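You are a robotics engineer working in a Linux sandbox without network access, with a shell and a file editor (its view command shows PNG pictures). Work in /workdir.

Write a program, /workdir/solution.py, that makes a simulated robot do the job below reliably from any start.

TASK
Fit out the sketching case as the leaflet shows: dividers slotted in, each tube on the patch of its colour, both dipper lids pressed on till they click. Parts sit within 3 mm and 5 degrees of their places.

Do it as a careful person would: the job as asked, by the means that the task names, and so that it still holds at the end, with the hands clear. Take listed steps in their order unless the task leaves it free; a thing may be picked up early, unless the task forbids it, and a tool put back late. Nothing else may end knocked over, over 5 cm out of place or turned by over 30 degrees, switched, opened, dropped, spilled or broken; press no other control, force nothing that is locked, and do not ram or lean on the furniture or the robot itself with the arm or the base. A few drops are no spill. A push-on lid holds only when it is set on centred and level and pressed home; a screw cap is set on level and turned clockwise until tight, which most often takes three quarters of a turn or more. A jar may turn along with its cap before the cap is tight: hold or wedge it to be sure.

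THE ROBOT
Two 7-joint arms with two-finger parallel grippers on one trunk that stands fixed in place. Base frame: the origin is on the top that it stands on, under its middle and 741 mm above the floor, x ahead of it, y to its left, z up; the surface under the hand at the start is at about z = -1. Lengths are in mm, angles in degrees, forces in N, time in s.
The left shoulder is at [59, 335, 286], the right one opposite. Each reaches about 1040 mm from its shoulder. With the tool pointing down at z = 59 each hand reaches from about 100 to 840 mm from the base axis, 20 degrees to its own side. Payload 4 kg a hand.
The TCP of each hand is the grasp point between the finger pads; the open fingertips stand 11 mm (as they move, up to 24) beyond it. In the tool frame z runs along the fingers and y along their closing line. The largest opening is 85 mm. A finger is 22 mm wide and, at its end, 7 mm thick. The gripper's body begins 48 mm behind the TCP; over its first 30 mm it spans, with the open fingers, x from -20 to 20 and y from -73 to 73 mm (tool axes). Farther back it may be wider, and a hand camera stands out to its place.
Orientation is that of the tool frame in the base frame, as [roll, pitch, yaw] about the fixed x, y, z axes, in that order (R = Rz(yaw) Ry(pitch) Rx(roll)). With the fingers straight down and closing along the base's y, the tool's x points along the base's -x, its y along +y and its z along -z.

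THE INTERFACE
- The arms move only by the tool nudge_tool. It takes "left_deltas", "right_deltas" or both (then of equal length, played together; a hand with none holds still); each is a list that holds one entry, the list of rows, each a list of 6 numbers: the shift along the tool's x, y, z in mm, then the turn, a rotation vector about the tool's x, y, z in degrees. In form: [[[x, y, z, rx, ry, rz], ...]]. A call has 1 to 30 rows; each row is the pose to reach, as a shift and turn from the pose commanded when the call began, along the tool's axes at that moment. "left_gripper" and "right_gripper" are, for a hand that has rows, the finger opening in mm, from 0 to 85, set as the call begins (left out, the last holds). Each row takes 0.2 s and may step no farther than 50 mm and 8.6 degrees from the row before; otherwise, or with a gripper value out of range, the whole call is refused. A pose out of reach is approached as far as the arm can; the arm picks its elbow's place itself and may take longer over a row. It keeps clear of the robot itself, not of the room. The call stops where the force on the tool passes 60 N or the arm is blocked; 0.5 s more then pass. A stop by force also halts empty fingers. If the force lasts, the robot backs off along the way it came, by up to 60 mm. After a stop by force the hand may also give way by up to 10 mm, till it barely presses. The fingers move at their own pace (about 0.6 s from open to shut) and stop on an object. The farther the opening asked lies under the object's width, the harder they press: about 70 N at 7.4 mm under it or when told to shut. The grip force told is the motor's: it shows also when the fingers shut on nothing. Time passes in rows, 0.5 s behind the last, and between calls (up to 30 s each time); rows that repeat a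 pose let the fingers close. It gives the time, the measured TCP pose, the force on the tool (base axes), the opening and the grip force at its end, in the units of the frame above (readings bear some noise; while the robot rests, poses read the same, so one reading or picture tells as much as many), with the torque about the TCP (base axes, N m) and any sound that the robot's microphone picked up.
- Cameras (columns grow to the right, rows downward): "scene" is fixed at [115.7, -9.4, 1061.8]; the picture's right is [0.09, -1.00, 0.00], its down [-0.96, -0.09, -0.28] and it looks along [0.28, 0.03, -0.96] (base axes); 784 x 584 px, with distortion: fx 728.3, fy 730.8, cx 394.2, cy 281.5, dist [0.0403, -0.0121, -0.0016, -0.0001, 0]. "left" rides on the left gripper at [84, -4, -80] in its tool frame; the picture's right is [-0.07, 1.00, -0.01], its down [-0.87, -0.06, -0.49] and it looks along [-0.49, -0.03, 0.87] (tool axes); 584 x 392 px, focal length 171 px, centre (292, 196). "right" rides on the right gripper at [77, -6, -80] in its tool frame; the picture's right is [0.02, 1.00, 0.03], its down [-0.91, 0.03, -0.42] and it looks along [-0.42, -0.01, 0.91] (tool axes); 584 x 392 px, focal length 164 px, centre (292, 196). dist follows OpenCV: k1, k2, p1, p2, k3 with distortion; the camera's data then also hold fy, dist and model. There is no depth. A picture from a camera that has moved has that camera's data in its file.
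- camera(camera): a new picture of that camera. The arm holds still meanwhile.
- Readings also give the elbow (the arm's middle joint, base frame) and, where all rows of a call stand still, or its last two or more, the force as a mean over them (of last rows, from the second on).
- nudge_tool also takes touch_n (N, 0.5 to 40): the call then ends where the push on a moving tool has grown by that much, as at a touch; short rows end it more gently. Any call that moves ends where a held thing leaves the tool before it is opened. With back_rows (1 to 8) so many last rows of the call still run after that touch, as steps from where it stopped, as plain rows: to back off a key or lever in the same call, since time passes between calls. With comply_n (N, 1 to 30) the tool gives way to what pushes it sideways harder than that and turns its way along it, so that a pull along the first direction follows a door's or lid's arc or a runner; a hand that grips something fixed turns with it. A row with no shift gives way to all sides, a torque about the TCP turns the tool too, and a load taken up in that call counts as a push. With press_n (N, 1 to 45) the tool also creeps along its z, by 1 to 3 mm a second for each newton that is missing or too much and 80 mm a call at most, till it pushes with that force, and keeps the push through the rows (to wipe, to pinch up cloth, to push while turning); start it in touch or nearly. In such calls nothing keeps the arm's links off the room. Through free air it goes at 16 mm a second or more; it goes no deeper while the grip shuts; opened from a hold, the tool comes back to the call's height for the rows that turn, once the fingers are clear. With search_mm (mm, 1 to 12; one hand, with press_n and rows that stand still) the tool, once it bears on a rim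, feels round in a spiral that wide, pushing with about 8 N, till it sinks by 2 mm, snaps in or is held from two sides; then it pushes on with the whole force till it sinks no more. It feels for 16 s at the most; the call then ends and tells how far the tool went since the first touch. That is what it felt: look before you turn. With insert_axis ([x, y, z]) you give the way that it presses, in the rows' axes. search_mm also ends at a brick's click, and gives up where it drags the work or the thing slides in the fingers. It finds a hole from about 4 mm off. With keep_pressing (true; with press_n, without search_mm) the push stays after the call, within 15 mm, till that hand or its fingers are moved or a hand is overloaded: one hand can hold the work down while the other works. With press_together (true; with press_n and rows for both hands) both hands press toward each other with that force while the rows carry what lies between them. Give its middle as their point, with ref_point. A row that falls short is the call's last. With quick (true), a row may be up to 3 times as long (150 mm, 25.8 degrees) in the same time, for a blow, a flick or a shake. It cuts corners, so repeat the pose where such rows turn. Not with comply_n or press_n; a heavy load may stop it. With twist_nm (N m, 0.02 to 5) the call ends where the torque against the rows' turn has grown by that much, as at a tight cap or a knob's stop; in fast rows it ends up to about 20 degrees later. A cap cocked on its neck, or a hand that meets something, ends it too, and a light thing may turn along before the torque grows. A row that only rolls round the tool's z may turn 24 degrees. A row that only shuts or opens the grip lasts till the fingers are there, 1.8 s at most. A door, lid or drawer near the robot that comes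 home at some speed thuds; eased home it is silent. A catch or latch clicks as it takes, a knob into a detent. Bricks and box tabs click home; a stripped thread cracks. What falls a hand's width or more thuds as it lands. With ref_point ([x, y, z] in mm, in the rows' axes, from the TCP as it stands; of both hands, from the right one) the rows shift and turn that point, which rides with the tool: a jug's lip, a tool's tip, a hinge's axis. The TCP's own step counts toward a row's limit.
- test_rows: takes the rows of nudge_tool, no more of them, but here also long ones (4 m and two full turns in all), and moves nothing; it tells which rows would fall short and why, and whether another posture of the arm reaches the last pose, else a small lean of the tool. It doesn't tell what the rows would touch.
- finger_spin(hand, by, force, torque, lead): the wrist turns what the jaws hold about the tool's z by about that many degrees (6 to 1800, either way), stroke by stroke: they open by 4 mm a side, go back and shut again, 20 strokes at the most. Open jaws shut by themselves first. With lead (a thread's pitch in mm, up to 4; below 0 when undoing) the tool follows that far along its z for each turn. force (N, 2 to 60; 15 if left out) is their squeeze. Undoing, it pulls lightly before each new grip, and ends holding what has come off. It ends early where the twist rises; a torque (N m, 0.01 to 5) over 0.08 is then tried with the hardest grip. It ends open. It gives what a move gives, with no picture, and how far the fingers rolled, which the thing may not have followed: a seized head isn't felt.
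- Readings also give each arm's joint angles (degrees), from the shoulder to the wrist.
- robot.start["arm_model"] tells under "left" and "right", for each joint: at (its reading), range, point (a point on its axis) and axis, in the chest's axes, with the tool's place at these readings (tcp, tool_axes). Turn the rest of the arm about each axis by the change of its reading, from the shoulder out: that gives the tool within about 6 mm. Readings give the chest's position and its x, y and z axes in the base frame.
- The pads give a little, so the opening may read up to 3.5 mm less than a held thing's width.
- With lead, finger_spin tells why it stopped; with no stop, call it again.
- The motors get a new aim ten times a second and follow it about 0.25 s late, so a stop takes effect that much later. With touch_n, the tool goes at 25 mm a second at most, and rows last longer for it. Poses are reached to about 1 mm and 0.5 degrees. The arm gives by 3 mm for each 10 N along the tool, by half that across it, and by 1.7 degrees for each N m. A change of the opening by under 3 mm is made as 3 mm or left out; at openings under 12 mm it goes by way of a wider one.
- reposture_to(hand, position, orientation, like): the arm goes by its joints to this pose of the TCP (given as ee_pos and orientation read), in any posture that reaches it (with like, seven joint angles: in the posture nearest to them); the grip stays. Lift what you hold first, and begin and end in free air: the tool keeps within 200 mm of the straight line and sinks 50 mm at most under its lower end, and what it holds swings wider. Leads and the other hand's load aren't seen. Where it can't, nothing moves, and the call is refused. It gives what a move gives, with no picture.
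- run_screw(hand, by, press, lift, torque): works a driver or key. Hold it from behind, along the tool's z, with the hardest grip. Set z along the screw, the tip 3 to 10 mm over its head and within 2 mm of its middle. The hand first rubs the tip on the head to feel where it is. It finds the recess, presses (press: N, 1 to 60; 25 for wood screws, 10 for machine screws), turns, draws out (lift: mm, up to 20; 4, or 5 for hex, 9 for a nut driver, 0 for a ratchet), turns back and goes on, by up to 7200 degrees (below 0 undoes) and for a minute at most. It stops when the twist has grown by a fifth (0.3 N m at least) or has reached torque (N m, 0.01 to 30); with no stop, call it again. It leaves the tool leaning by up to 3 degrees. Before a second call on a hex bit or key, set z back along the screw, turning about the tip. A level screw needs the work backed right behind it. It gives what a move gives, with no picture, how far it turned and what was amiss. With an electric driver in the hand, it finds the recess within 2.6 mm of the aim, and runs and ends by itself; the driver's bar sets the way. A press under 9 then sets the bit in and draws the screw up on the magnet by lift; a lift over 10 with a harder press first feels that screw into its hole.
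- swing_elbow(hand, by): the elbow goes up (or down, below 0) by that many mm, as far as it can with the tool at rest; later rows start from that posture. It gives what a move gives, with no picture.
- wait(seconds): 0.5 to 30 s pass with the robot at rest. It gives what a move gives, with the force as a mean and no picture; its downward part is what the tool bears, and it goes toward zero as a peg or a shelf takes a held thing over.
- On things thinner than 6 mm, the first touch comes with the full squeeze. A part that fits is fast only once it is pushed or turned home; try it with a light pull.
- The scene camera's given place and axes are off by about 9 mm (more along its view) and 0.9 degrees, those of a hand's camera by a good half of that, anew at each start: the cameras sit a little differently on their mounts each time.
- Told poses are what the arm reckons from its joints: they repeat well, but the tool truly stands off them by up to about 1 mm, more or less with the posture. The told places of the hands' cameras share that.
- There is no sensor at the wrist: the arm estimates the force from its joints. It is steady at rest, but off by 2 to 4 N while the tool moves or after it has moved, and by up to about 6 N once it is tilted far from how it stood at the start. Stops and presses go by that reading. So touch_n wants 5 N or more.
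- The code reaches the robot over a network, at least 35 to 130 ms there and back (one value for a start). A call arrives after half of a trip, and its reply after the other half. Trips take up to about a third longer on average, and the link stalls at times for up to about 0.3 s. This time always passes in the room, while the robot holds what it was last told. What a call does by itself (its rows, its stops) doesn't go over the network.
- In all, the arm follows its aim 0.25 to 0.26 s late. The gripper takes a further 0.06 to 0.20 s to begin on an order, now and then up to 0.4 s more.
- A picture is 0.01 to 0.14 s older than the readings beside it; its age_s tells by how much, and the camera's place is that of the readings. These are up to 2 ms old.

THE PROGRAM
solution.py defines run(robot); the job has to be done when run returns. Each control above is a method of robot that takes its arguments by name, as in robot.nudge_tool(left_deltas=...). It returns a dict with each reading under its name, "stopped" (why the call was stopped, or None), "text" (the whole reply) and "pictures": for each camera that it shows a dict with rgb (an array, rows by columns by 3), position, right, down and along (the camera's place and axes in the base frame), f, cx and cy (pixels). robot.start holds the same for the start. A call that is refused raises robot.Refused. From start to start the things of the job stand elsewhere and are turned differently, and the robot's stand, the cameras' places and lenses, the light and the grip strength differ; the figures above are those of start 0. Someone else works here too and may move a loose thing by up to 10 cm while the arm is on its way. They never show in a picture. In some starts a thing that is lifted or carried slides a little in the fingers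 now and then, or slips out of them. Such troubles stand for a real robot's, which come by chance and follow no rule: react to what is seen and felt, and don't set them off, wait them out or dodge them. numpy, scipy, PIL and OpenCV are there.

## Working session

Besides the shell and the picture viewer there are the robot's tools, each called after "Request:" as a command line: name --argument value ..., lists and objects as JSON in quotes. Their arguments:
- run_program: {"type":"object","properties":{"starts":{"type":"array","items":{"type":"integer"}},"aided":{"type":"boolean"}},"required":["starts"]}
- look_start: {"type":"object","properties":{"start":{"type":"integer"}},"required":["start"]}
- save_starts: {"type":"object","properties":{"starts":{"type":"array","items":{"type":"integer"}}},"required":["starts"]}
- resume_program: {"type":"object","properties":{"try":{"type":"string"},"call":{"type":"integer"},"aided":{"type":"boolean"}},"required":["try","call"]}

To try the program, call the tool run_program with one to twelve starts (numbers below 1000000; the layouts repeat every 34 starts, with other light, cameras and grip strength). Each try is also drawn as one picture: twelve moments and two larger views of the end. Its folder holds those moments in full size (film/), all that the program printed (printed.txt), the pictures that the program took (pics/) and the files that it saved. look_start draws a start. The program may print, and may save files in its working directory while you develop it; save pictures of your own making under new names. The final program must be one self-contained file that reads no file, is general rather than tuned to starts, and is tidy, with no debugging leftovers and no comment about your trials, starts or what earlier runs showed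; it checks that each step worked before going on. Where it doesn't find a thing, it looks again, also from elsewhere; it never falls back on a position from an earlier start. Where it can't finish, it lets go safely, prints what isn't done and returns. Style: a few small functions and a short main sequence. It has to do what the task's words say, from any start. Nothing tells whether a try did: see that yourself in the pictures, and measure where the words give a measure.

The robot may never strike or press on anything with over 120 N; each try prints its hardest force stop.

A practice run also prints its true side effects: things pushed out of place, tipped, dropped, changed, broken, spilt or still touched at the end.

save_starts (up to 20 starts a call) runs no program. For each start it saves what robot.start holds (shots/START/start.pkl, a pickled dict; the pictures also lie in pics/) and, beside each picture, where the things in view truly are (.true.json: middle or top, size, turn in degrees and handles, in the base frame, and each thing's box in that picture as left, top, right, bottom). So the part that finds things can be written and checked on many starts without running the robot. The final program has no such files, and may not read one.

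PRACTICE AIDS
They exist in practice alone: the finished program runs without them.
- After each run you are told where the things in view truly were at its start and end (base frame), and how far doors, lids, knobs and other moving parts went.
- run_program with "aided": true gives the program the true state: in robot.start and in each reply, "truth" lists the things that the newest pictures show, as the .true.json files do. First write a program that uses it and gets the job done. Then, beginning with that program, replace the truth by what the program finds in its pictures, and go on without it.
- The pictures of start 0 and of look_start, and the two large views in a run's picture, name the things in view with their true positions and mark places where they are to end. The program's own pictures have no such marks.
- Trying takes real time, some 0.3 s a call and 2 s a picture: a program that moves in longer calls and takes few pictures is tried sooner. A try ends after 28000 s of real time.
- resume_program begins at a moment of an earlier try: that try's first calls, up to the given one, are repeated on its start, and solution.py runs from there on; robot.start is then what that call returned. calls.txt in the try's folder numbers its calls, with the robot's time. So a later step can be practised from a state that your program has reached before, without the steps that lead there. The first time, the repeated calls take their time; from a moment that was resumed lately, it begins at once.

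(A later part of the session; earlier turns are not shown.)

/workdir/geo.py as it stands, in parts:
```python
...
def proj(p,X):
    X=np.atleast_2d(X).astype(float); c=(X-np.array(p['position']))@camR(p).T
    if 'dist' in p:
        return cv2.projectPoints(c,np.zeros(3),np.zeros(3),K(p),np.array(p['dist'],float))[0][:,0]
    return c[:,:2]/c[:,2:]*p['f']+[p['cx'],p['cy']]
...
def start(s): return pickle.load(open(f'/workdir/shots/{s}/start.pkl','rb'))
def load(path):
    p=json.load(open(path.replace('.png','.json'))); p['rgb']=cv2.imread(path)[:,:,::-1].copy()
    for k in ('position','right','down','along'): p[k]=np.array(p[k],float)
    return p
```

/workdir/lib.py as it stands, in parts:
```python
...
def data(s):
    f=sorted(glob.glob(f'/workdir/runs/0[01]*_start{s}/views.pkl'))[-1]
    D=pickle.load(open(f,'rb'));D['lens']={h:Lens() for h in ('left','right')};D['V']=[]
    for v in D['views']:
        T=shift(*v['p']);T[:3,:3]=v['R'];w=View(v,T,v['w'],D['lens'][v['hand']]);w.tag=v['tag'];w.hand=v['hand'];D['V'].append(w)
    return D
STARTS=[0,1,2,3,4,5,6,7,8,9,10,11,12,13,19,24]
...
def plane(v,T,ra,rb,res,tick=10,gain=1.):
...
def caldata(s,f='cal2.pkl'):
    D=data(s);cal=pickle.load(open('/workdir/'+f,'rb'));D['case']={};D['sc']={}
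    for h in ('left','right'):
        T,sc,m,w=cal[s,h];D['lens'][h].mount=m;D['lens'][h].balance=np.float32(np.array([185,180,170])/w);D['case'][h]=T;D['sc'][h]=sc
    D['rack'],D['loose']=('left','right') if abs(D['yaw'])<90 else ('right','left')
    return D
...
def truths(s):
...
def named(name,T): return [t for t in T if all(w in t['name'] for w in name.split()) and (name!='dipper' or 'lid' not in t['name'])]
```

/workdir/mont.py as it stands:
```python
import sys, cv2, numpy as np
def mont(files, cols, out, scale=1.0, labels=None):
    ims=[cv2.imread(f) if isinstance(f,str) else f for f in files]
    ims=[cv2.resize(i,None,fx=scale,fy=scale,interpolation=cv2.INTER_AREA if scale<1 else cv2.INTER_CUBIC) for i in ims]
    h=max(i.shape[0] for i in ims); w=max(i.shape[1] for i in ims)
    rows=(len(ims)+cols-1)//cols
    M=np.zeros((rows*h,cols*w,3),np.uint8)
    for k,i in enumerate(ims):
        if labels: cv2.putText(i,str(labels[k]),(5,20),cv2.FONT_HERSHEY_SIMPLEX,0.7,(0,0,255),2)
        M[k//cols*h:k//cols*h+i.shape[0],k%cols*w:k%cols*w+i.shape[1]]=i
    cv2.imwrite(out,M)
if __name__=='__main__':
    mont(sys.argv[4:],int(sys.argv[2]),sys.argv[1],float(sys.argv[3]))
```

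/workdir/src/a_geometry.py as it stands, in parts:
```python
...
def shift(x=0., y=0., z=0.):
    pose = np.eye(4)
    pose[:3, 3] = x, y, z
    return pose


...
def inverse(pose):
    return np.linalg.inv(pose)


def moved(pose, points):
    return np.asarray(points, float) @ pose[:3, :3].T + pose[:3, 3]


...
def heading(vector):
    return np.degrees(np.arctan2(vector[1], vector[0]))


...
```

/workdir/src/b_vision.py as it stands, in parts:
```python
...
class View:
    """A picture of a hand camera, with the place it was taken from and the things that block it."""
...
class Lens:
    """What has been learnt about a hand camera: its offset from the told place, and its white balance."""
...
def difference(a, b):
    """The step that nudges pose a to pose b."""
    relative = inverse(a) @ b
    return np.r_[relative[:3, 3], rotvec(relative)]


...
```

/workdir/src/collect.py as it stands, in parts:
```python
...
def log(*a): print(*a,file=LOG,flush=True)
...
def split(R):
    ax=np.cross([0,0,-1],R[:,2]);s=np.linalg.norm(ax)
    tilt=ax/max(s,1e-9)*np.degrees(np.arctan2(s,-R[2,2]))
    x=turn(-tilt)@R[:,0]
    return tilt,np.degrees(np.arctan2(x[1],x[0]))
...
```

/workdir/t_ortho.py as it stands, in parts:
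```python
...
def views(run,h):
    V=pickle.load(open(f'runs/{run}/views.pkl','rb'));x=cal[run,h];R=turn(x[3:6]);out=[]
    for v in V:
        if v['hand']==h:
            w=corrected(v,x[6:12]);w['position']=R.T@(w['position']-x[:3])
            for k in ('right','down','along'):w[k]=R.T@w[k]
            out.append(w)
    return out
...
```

View /workdir/v/a.jpg

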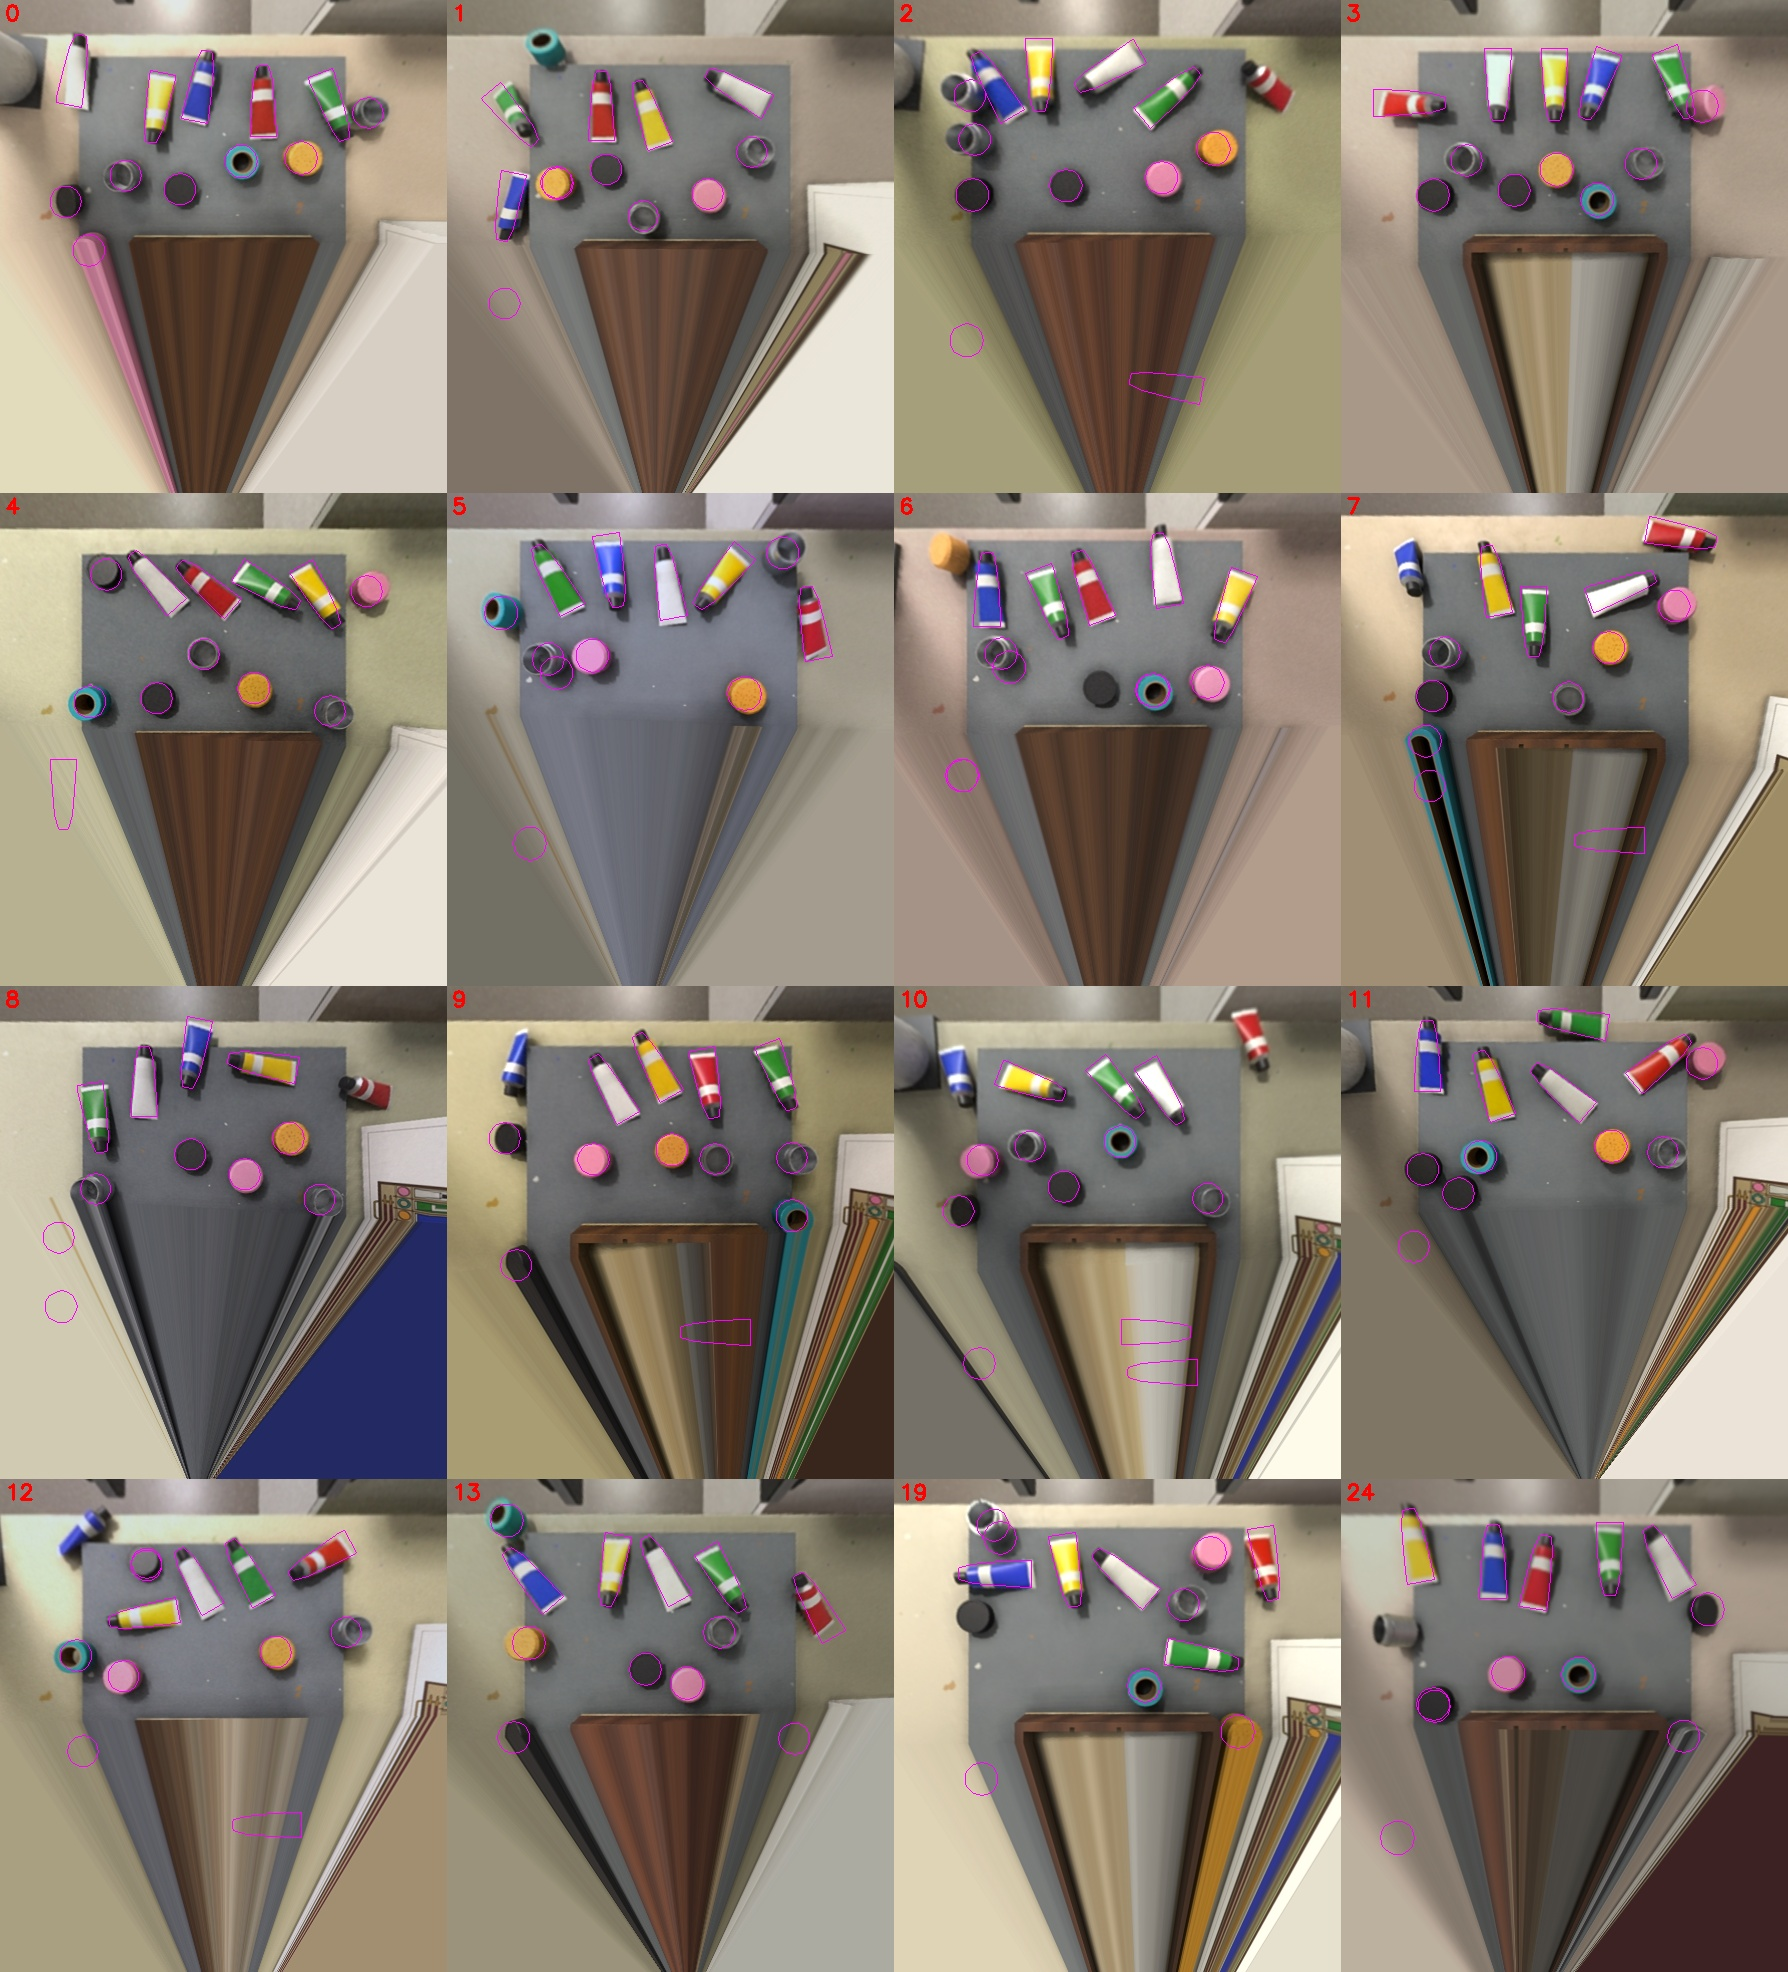

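```bash
cd /workdir && cat > t8.py <<'E'
from lib import *
ims=[];im2=[]
for s in (1,24,0,8,6,12):
    D=caldata(s);h=D['rack'];sc=np.mean(list(D['sc'].values()));C=D['case'][h];T=truths(s)
    vs=[v for v in D['V'] if v.hand==h and v.tag=='rack']
    ims.append(plane(vs[3],C@shift(z=TABLE*sc),(-220,200),(290,490),.45,20))
mont(ims,2,'v/a.jpg',labels=(1,24,0,8,6,12))
cal=pickle.load(open('cal2.pkl','rb'))
for s in STARTS:
    C,sc=cal[s,'left'][:2];T=truths(s);o=[]
    for n in ('long','short','brush'):
        P=sorted([(*(moved(inverse(C),t['centre'])/sc),(t['yaw']-heading(C[:,0])+45)%90-45) for t in named(n,T)],key=lambda p:p[1] if n!='brush' else -p[0])
        o+=['%d,%d,%d/%d'%tuple(np.round(p)) for p in P]
    print(s,'%.3f'%sc,*o)
import pickle
mont([pickle.load(open(f'shots/{s}/start.pkl','rb'))['pictures']['scene']['rgb'][:,:,::-1].copy() for s in (8,19,42,53,24,10)],3,'v/b.jpg',.8,labels=(8,19,42,53,24,10))
E
python3 t8.py
```

```text
0 1.000 26,166,11/-4 30,209,14/-1 15,245,14/-7 29,289,14/-1 30,328,14/-1 30,367,14/-1 -121,295,9/-1 -170,296,9/-1
1 0.974 31,173,15/0 31,209,16/0 31,250,16/0 32,289,16/0 31,328,16/0 32,368,16/0 -118,296,11/0 -169,298,11/0
2 1.027 30,174,13/0 30,210,13/0 30,250,13/0 30,290,13/0 31,329,13/0 30,368,13/0 -121,297,8/0 -171,297,8/0
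3 1.018 28,173,13/0 28,210,13/0 29,249,13/0 28,289,13/0 29,329,13/0 28,368,13/0 -122,296,8/0 -172,295,8/0
4 0.986 28,173,14/0 27,209,14/0 27,250,14/0 27,288,14/0 27,328,14/0 28,368,14/0 -123,295,10/0 -172,289,10/0
5 1.035 30,173,13/0 30,209,13/0 30,250,13/0 30,288,13/0 30,328,13/0 30,367,13/0 -121,296,9/0 -170,296,9/0
6 1.037 30,172,13/0 29,215,10/4 30,248,12/0 30,288,12/0 31,327,12/0 31,366,12/0 -120,295,8/0 -170,295,8/0
7 0.990 29,172,14/0 29,209,14/0 28,249,14/0 20,288,14/0 29,328,14/0 28,367,14/0 -122,295,8/0 -172,295,9/0
8 0.985 29,173,14/0 29,209,14/0 29,249,14/0 29,288,14/0 28,328,13/0 28,367,13/0 -121,294,8/0 -171,294,8/0
9 0.985 30,173,14/0 30,209,14/0 30,250,14/0 22,282,14/6 31,328,14/0 31,368,14/0 -120,297,8/0 -170,297,8/0
10 0.976 9,168,10/-3 33,215,9/-3 30,249,13/0 30,289,13/0 30,328,12/0 31,368,12/0 -122,297,6/0 -171,296,6/0
11 1.000 30,173,12/-1 30,209,12/-1 30,249,12/-1 31,289,12/-1 31,328,12/-1 31,367,12/-1 -120,296,7/-1 -170,296,7/-1
12 0.975 27,166,10/4 29,209,13/0 28,249,13/0 28,288,13/0 28,327,13/0 28,367,13/0 -123,294,8/0 -172,294,8/0
13 1.015 29,173,14/0 28,208,14/0 28,249,14/0 28,288,14/0 28,327,14/0 28,366,14/0 -122,294,8/0 -171,287,8/0
19 1.031 29,172,13/0 30,209,14/0 29,249,14/0 30,288,14/0 29,327,14/0 30,367,14/0 -121,295,9/0 -171,295,9/0
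24 1.043 30,172,13/0 30,209,13/0 30,249,13/0 27,294,13/6 30,327,13/0 30,366,13/0 -120,295,8/0 -170,295,8/0
```

View /workdir/v/a.jpg

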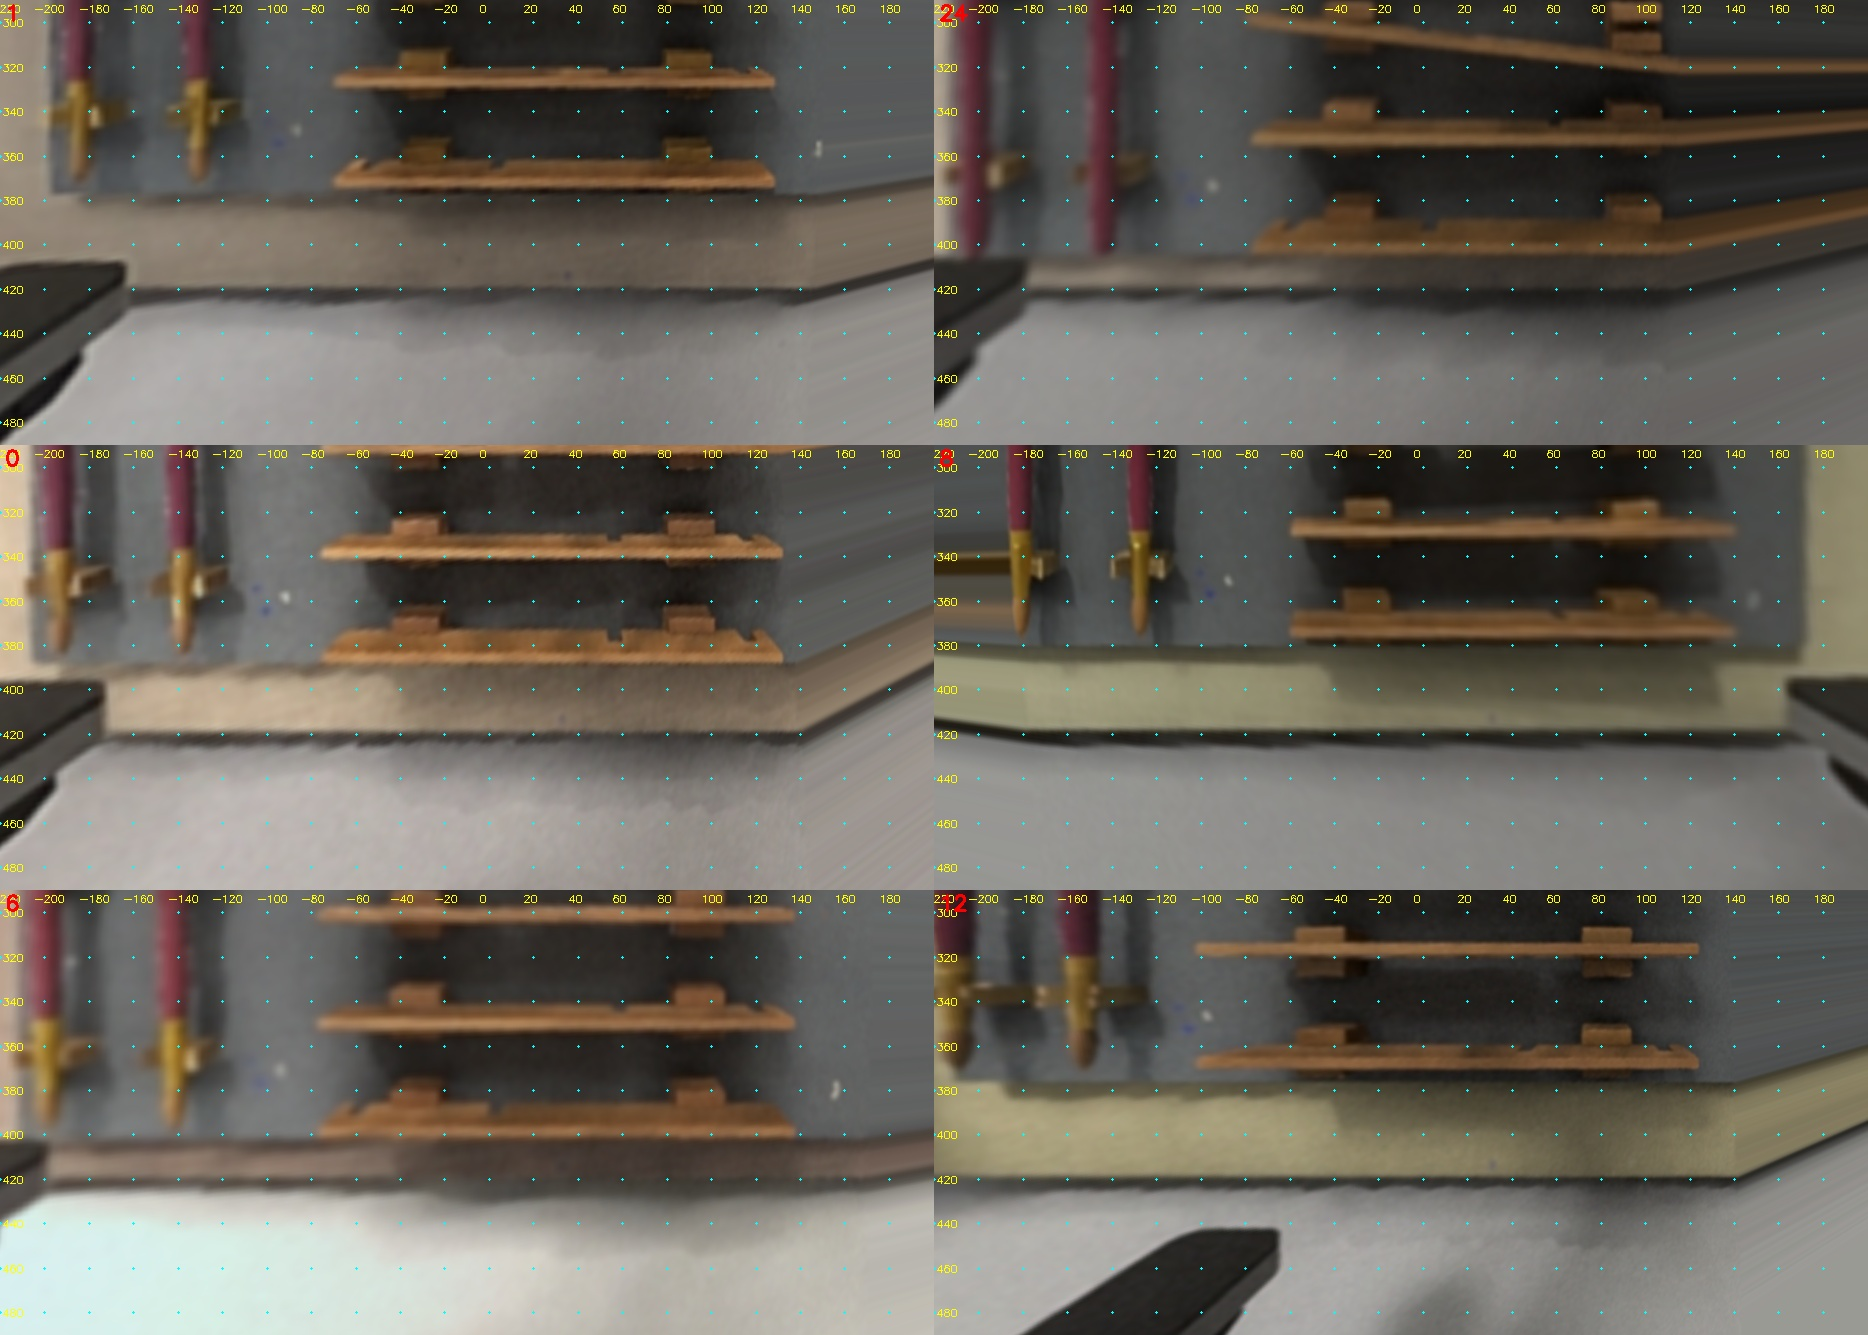

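View /workdir/v/b.jpg

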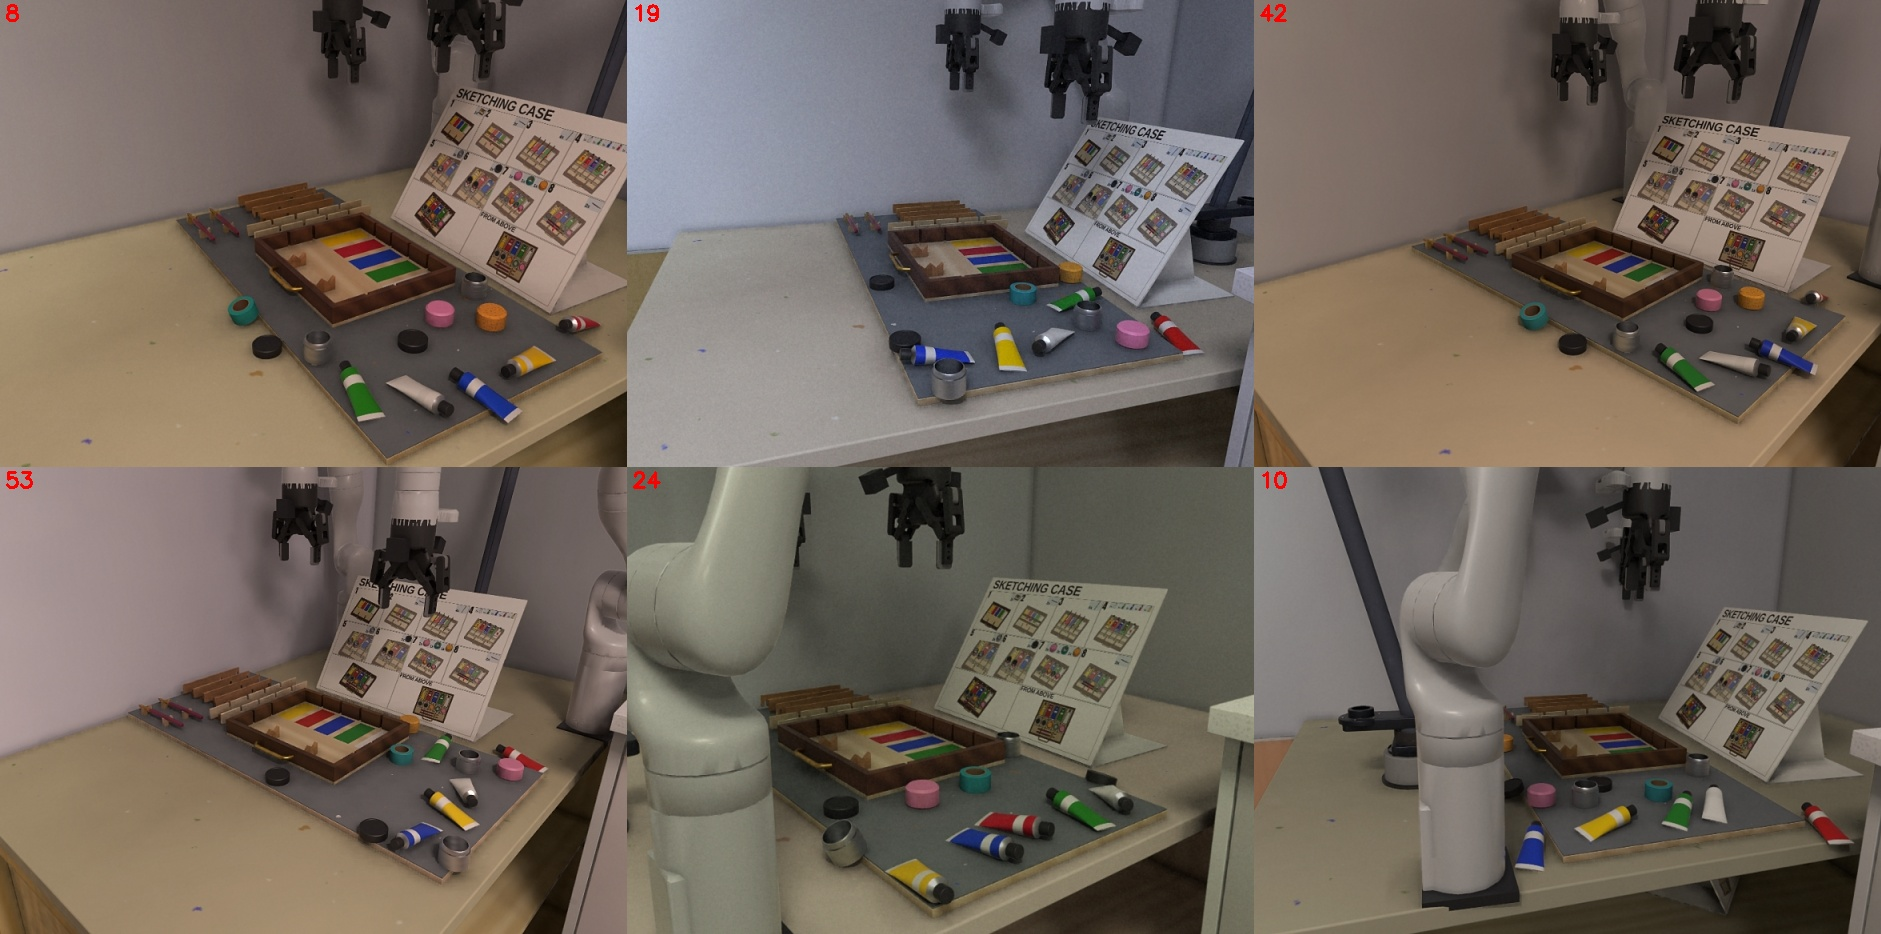

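```bash
cd /workdir && cat > t9.py <<'E'
from lib import *
V=pickle.load(open('runs/006_start0/views.pkl','rb'));cal=pickle.load(open('cal2.pkl','rb'))
L=Lens();L.mount=cal[0,'left'][2];ims=[]
for v in V:
    if v['tag']=='finger' and v['hand']=='left' and round(v['w'],-1) in (40,10,60):
        T=shift(*v['p']);T[:3,:3]=v['R'];w=View(v,T,v['w'],L)
        F=T@np.array([[0,0,1,11],[1,0,0,0],[0,1,0,0],[0,0,0,1.]])
        ims.append(plane(w,F,(-80,80),(-90,35),.25,10,2.5));print(v['w'])
mont(ims[:3],3,'v/a.jpg')
S=pickle.load(open('shots/0/start.pkl','rb'));print({h:(S['arm_model'][h]['range']) for h in('left','right')})
import json
for s in (0,8,19,24):
    for f in glob.glob(f'shots/{s}/pics/*.true.json'):
        d=json.load(open(f));d=d if isinstance(d,list) else d['things']
        print(s,[t for t in d if not any(k in t['name'] for k in('divider','tube','dipper','brush','soap','tape','sponge'))])
import geo
ims=[]
for s in STARTS:
    p=pickle.load(open(f'shots/{s}/start.pkl','rb'))['pictures']['scene'];C=cal[s,'left'][0];im=p['rgb'][:,:,::-1].copy()
    for poly in ([[215,-215,-17],[215,215,-17],[350,215,245],[350,-215,245]],[[100,-480,200],[500,-480,200],[500,-480,-17],[100,-480,-17]]):
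        cv2.polylines(im,[np.int32(geo.proj(p,moved(C,poly)).clip(-3000,3000))],True,(0,0,255),1)
    ims.append(im)
mont(ims,4,'v/b.jpg',.6,labels=STARTS)
E
python3 t9.py
```

```text
60.5
40.3
10.5
13.9
{'left': [[-175.0, 175.0], [-126.0, 126.0], [-175.0, 175.0], [2.0, 145.0], [-175.0, 175.0], [-117.0, 117.0], [-175.0, 175.0]], 'right': [[-175.0, 175.0], [-126.0, 126.0], [-175.0, 175.0], [2.0, 145.0], [-175.0, 175.0], [-117.0, 117.0], [-175.0, 175.0]]}
0 []
0 []
0 []
8 []
8 []
8 []
19 []
19 []
19 []
24 []
24 []
24 []
```

View /workdir/v/a.jpg

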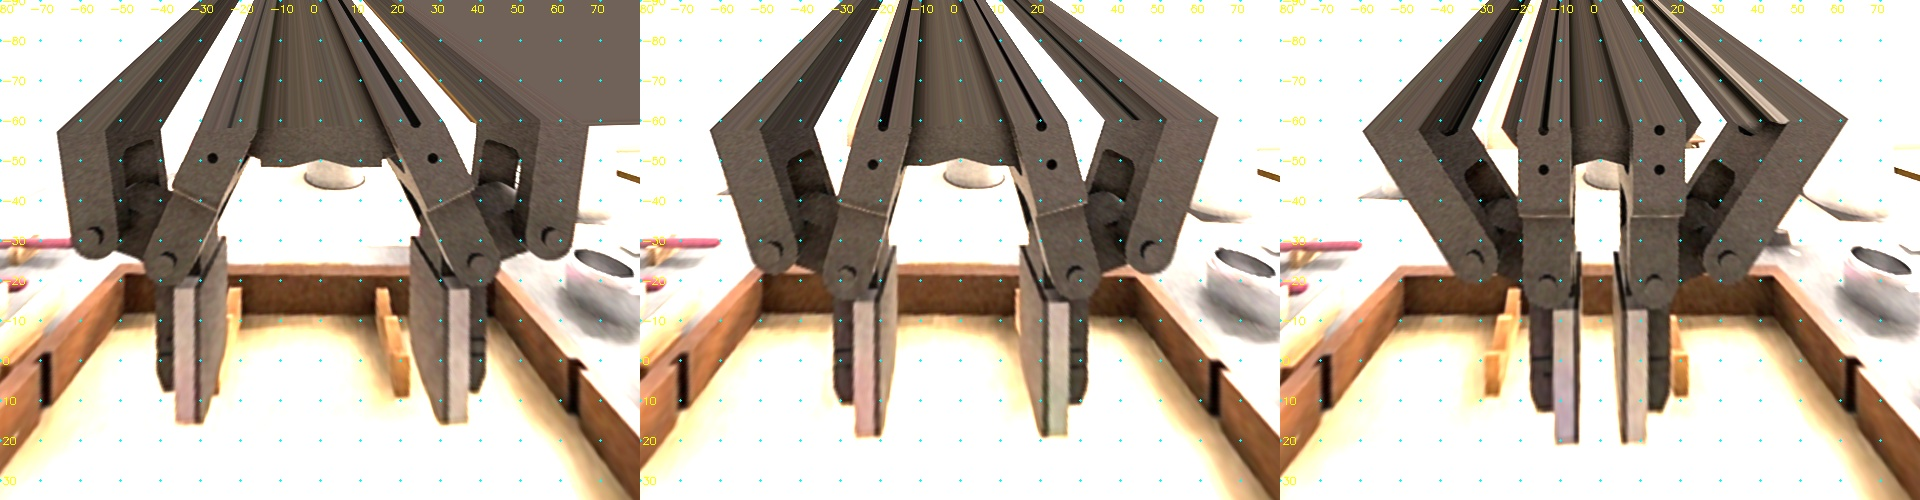

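View /workdir/v/b.jpg

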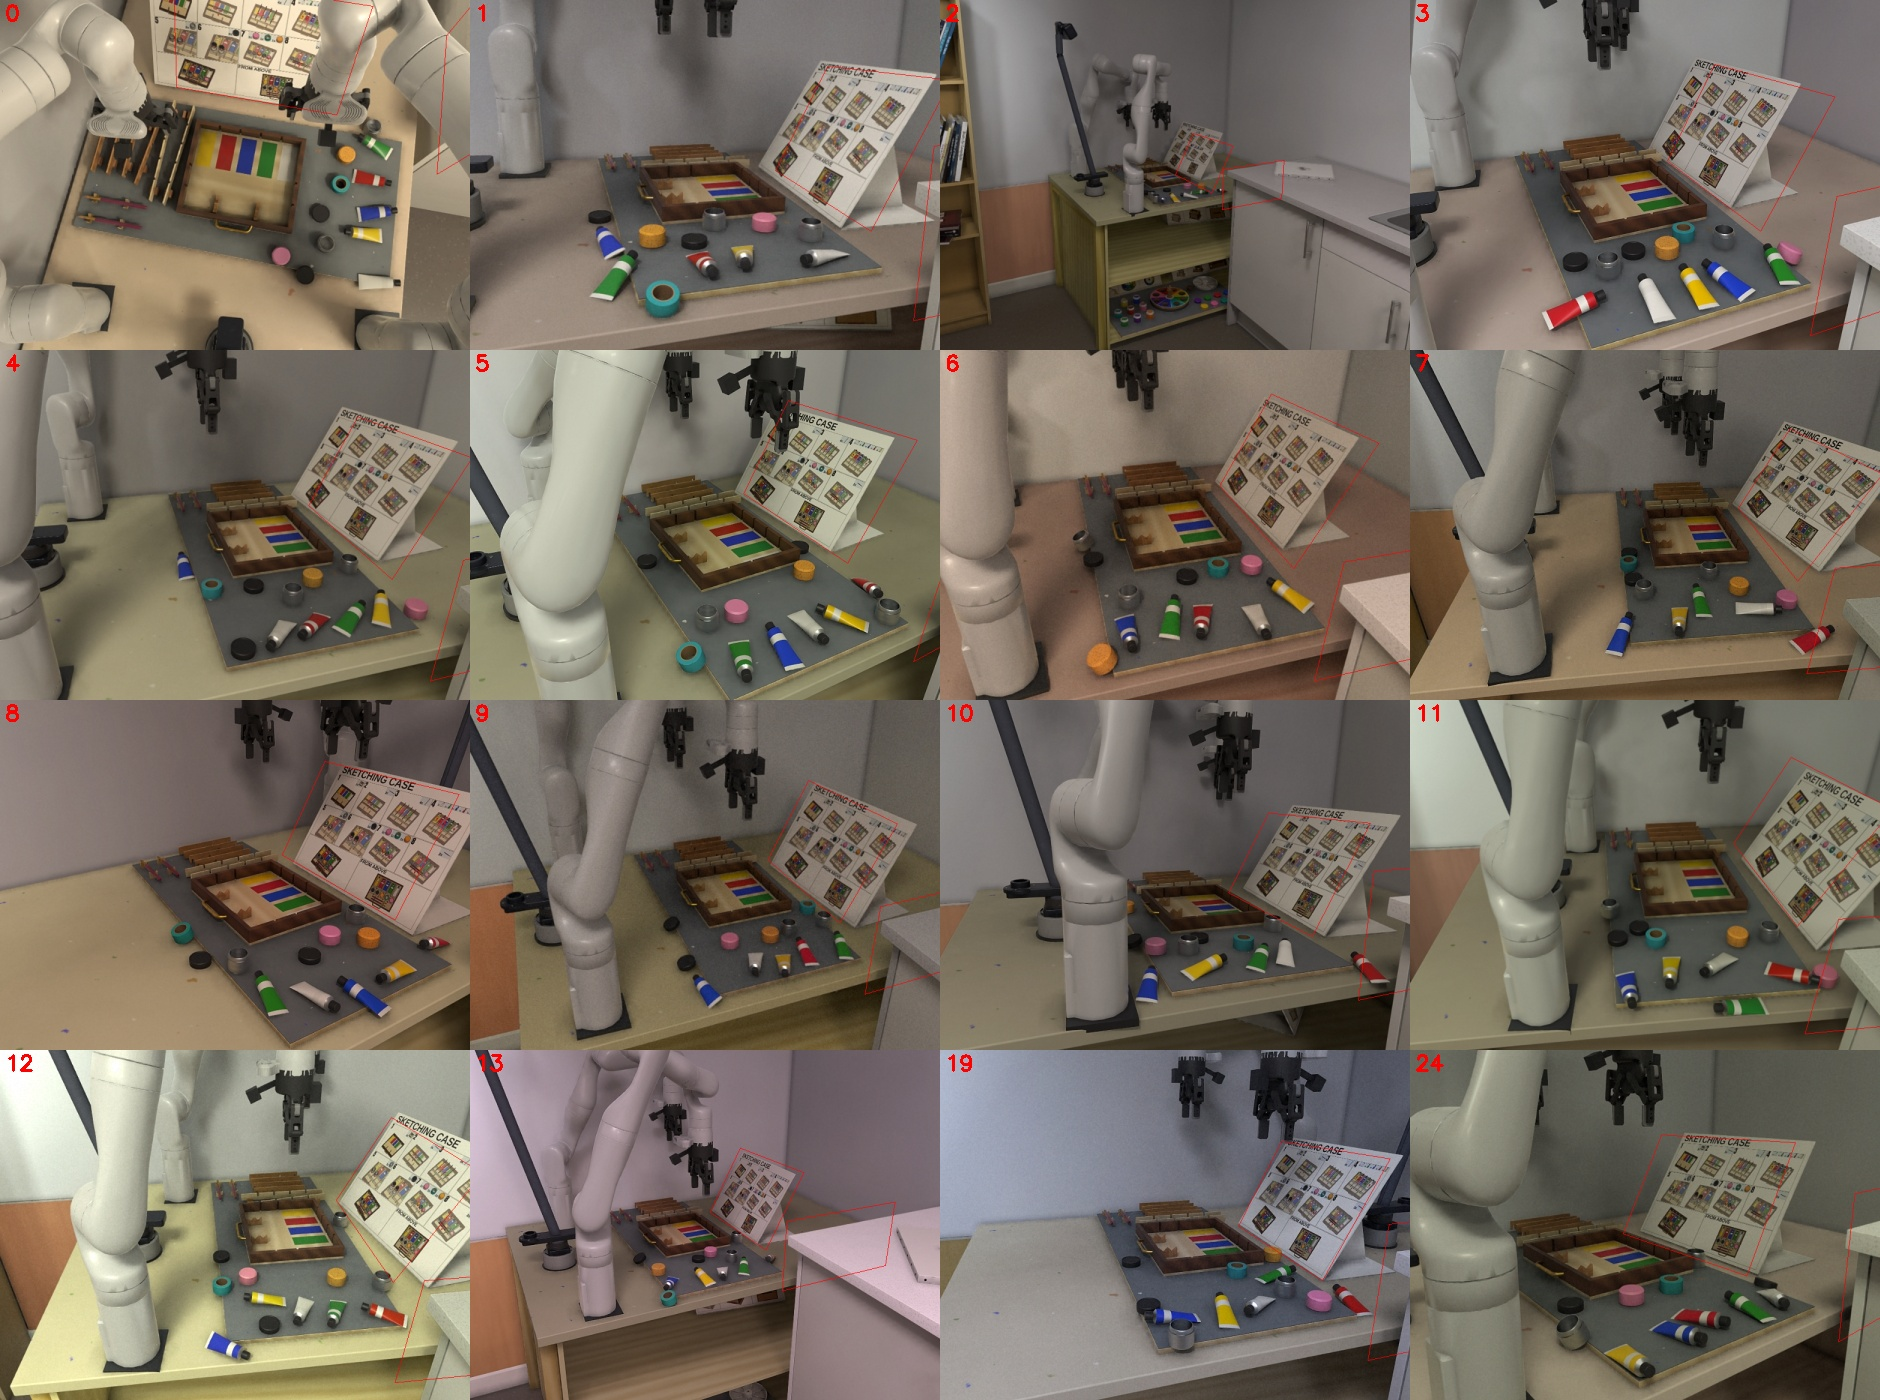

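```bash
cd /workdir && python3 - <<'E'
import re,glob,numpy as np
np.set_printoptions(suppress=True,precision=2,linewidth=200)
R={'repost':[],'go':[]};T=[]
for f in glob.glob('runs/010*/log.txt'):
    last={};t0=0
    for l in open(f):
        w=l.split()
        if len(w)>2 and w[1] in R:
            a=[np.array(x.split(),float) for x in re.findall(r'\[([^\]]*)\]',l)];t=float(w[-1])
            if np.abs(a[1]).max()<4: R[w[1]].append(np.r_[a[1],a[2],a[3]])
            if w[1]=='repost' and w[0] in last: T.append((np.abs(a[4]-last[w[0]]).max(),t-t0))
            last[w[0]]=a[4];t0=t
for k,v in R.items(): v=np.array(v);print(k,len(v),v.mean(0),v.std(0))
T=np.array(T);print(np.polyfit(T[:,0],T[:,1],1),T[np.argsort(T[:,0])][::14].T)
E
```

```text
repost 156 [ 0.04 -0.03 -0.06  0.02  0.04 -0.01 -0.32  0.09 -0.26] [0.26 0.28 0.29 0.14 0.12 0.16 1.04 1.14 1.05]
go 597 [-0.07  0.02  0.01 -0.   -0.02  0.01 -0.4   0.01 -0.04] [0.55 0.54 0.5  0.17 0.17 0.18 1.08 1.19 1.06]
[0.05 0.82] [[ 23.1  26.8  39.7  47.2  51.7  88.9 103.3 114.2 122.9 227.9 233.8 319.2]
 [  2.    2.1   2.5   3.2   3.4   5.4   6.    6.6   7.   12.2  12.5  16.8]]
```

```bash
cd /workdir && cat > t10.py <<'E'
from lib import *
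for s in (1,4,9):
    D=data(s)
    for h in ('left','right'):
        vs=[v for v in D['V'] if v.hand==h];P=np.array([v.tool[:3,3] for v in vs])
        E=np.array([Rotation.from_matrix(v.tool[:3,:3]).as_euler('xyz',degrees=True) for v in vs])
        z=np.exp(2j*np.pi*np.c_[P,2*E]).mean(0);print(s,h,abs(z),np.angle(z)/2/np.pi,D['start'][h+'_ee_pos'])
        M=np.array([difference(inverse(vs[0].tool)@vs[0].told,inverse(v.tool)@v.told) for v in vs]);print('   mount noise',M.std(0))
print(np.c_[P,E][6:])
E
python3 t10.py
```

```text
1 left [0.49 0.21 0.39 0.44 0.41 0.32] [-0.28 -0.34 -0.22  0.18  0.01 -0.3 ] [390.9, 242.7, 329.7]
   mount noise [0.23 0.21 0.17 0.04 0.05 0.04]
1 right [0.1  0.11 0.33 0.08 0.21 0.44] [ 0.24 -0.08 -0.5  -0.12 -0.33  0.08] [451.6, -86.6, 327.6]
   mount noise [0.19 0.2  0.24 0.06 0.04 0.04]
4 left [0.31 0.35 0.32 0.29 0.18 0.38] [ 0.08 -0.18  0.26  0.33  0.14 -0.12] [411.5, 355.8, 315.7]
   mount noise [0.17 0.13 0.14 0.05 0.04 0.03]
4 right [0.26 0.27 0.17 0.19 0.18 0.33] [ 0.29 -0.16  0.13  0.09 -0.09 -0.05] [376.3, -0.6, 315.9]
   mount noise [0.23 0.18 0.14 0.03 0.04 0.04]
9 left [0.41 0.26 0.24 0.32 0.31 0.38] [ 0.21 -0.48 -0.17  0.1  -0.24  0.29] [383.0, 254.7, 341.4]
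   mount noise [0.18 0.2  0.1  0.06 0.06 0.04]
9 right [0.46 0.19 0.02 0.3  0.09 0.3 ] [-0.01  0.3   0.3   0.23  0.09  0.17] [454.7, -69.1, 294.4]
   mount noise [0.24 0.18 0.14 0.04 0.05 0.04]
[[ 612.9 -261.5  198.2  179.7    0.    91.9]
 [ 483.  -296.   198.2 -179.9   -0.1   91.9]
 [ 352.7 -250.2  198.1 -179.9   -0.1   92. ]
 [ 326.3  -81.9  197.2  179.4    0.    92.1]
 [ 607.   -71.   196.3 -179.8   -0.2   92.1]
 [ 627.8 -158.7   99.6 -179.8    0.1   92. ]
 [ 633.9 -286.5  100.1 -179.9    0.1   91.7]
 [ 524.8 -311.8   98.8  179.8    0.1   92.1]
 [ 520.8 -202.9   99.7  179.7    0.1   92.1]
 [ 410.1 -204.4  100.7 -179.9   -0.1   92.2]
 [ 414.2 -316.    98.6 -179.7   -0.1   91.7]
 [ 313.9 -288.9  100.   179.6    0.2   92.1]
 [ 309.9 -167.6   99.5 -179.8    0.1   92.1]
 [ 305.   -39.5   99.7  180.    -0.3   92. ]]
```

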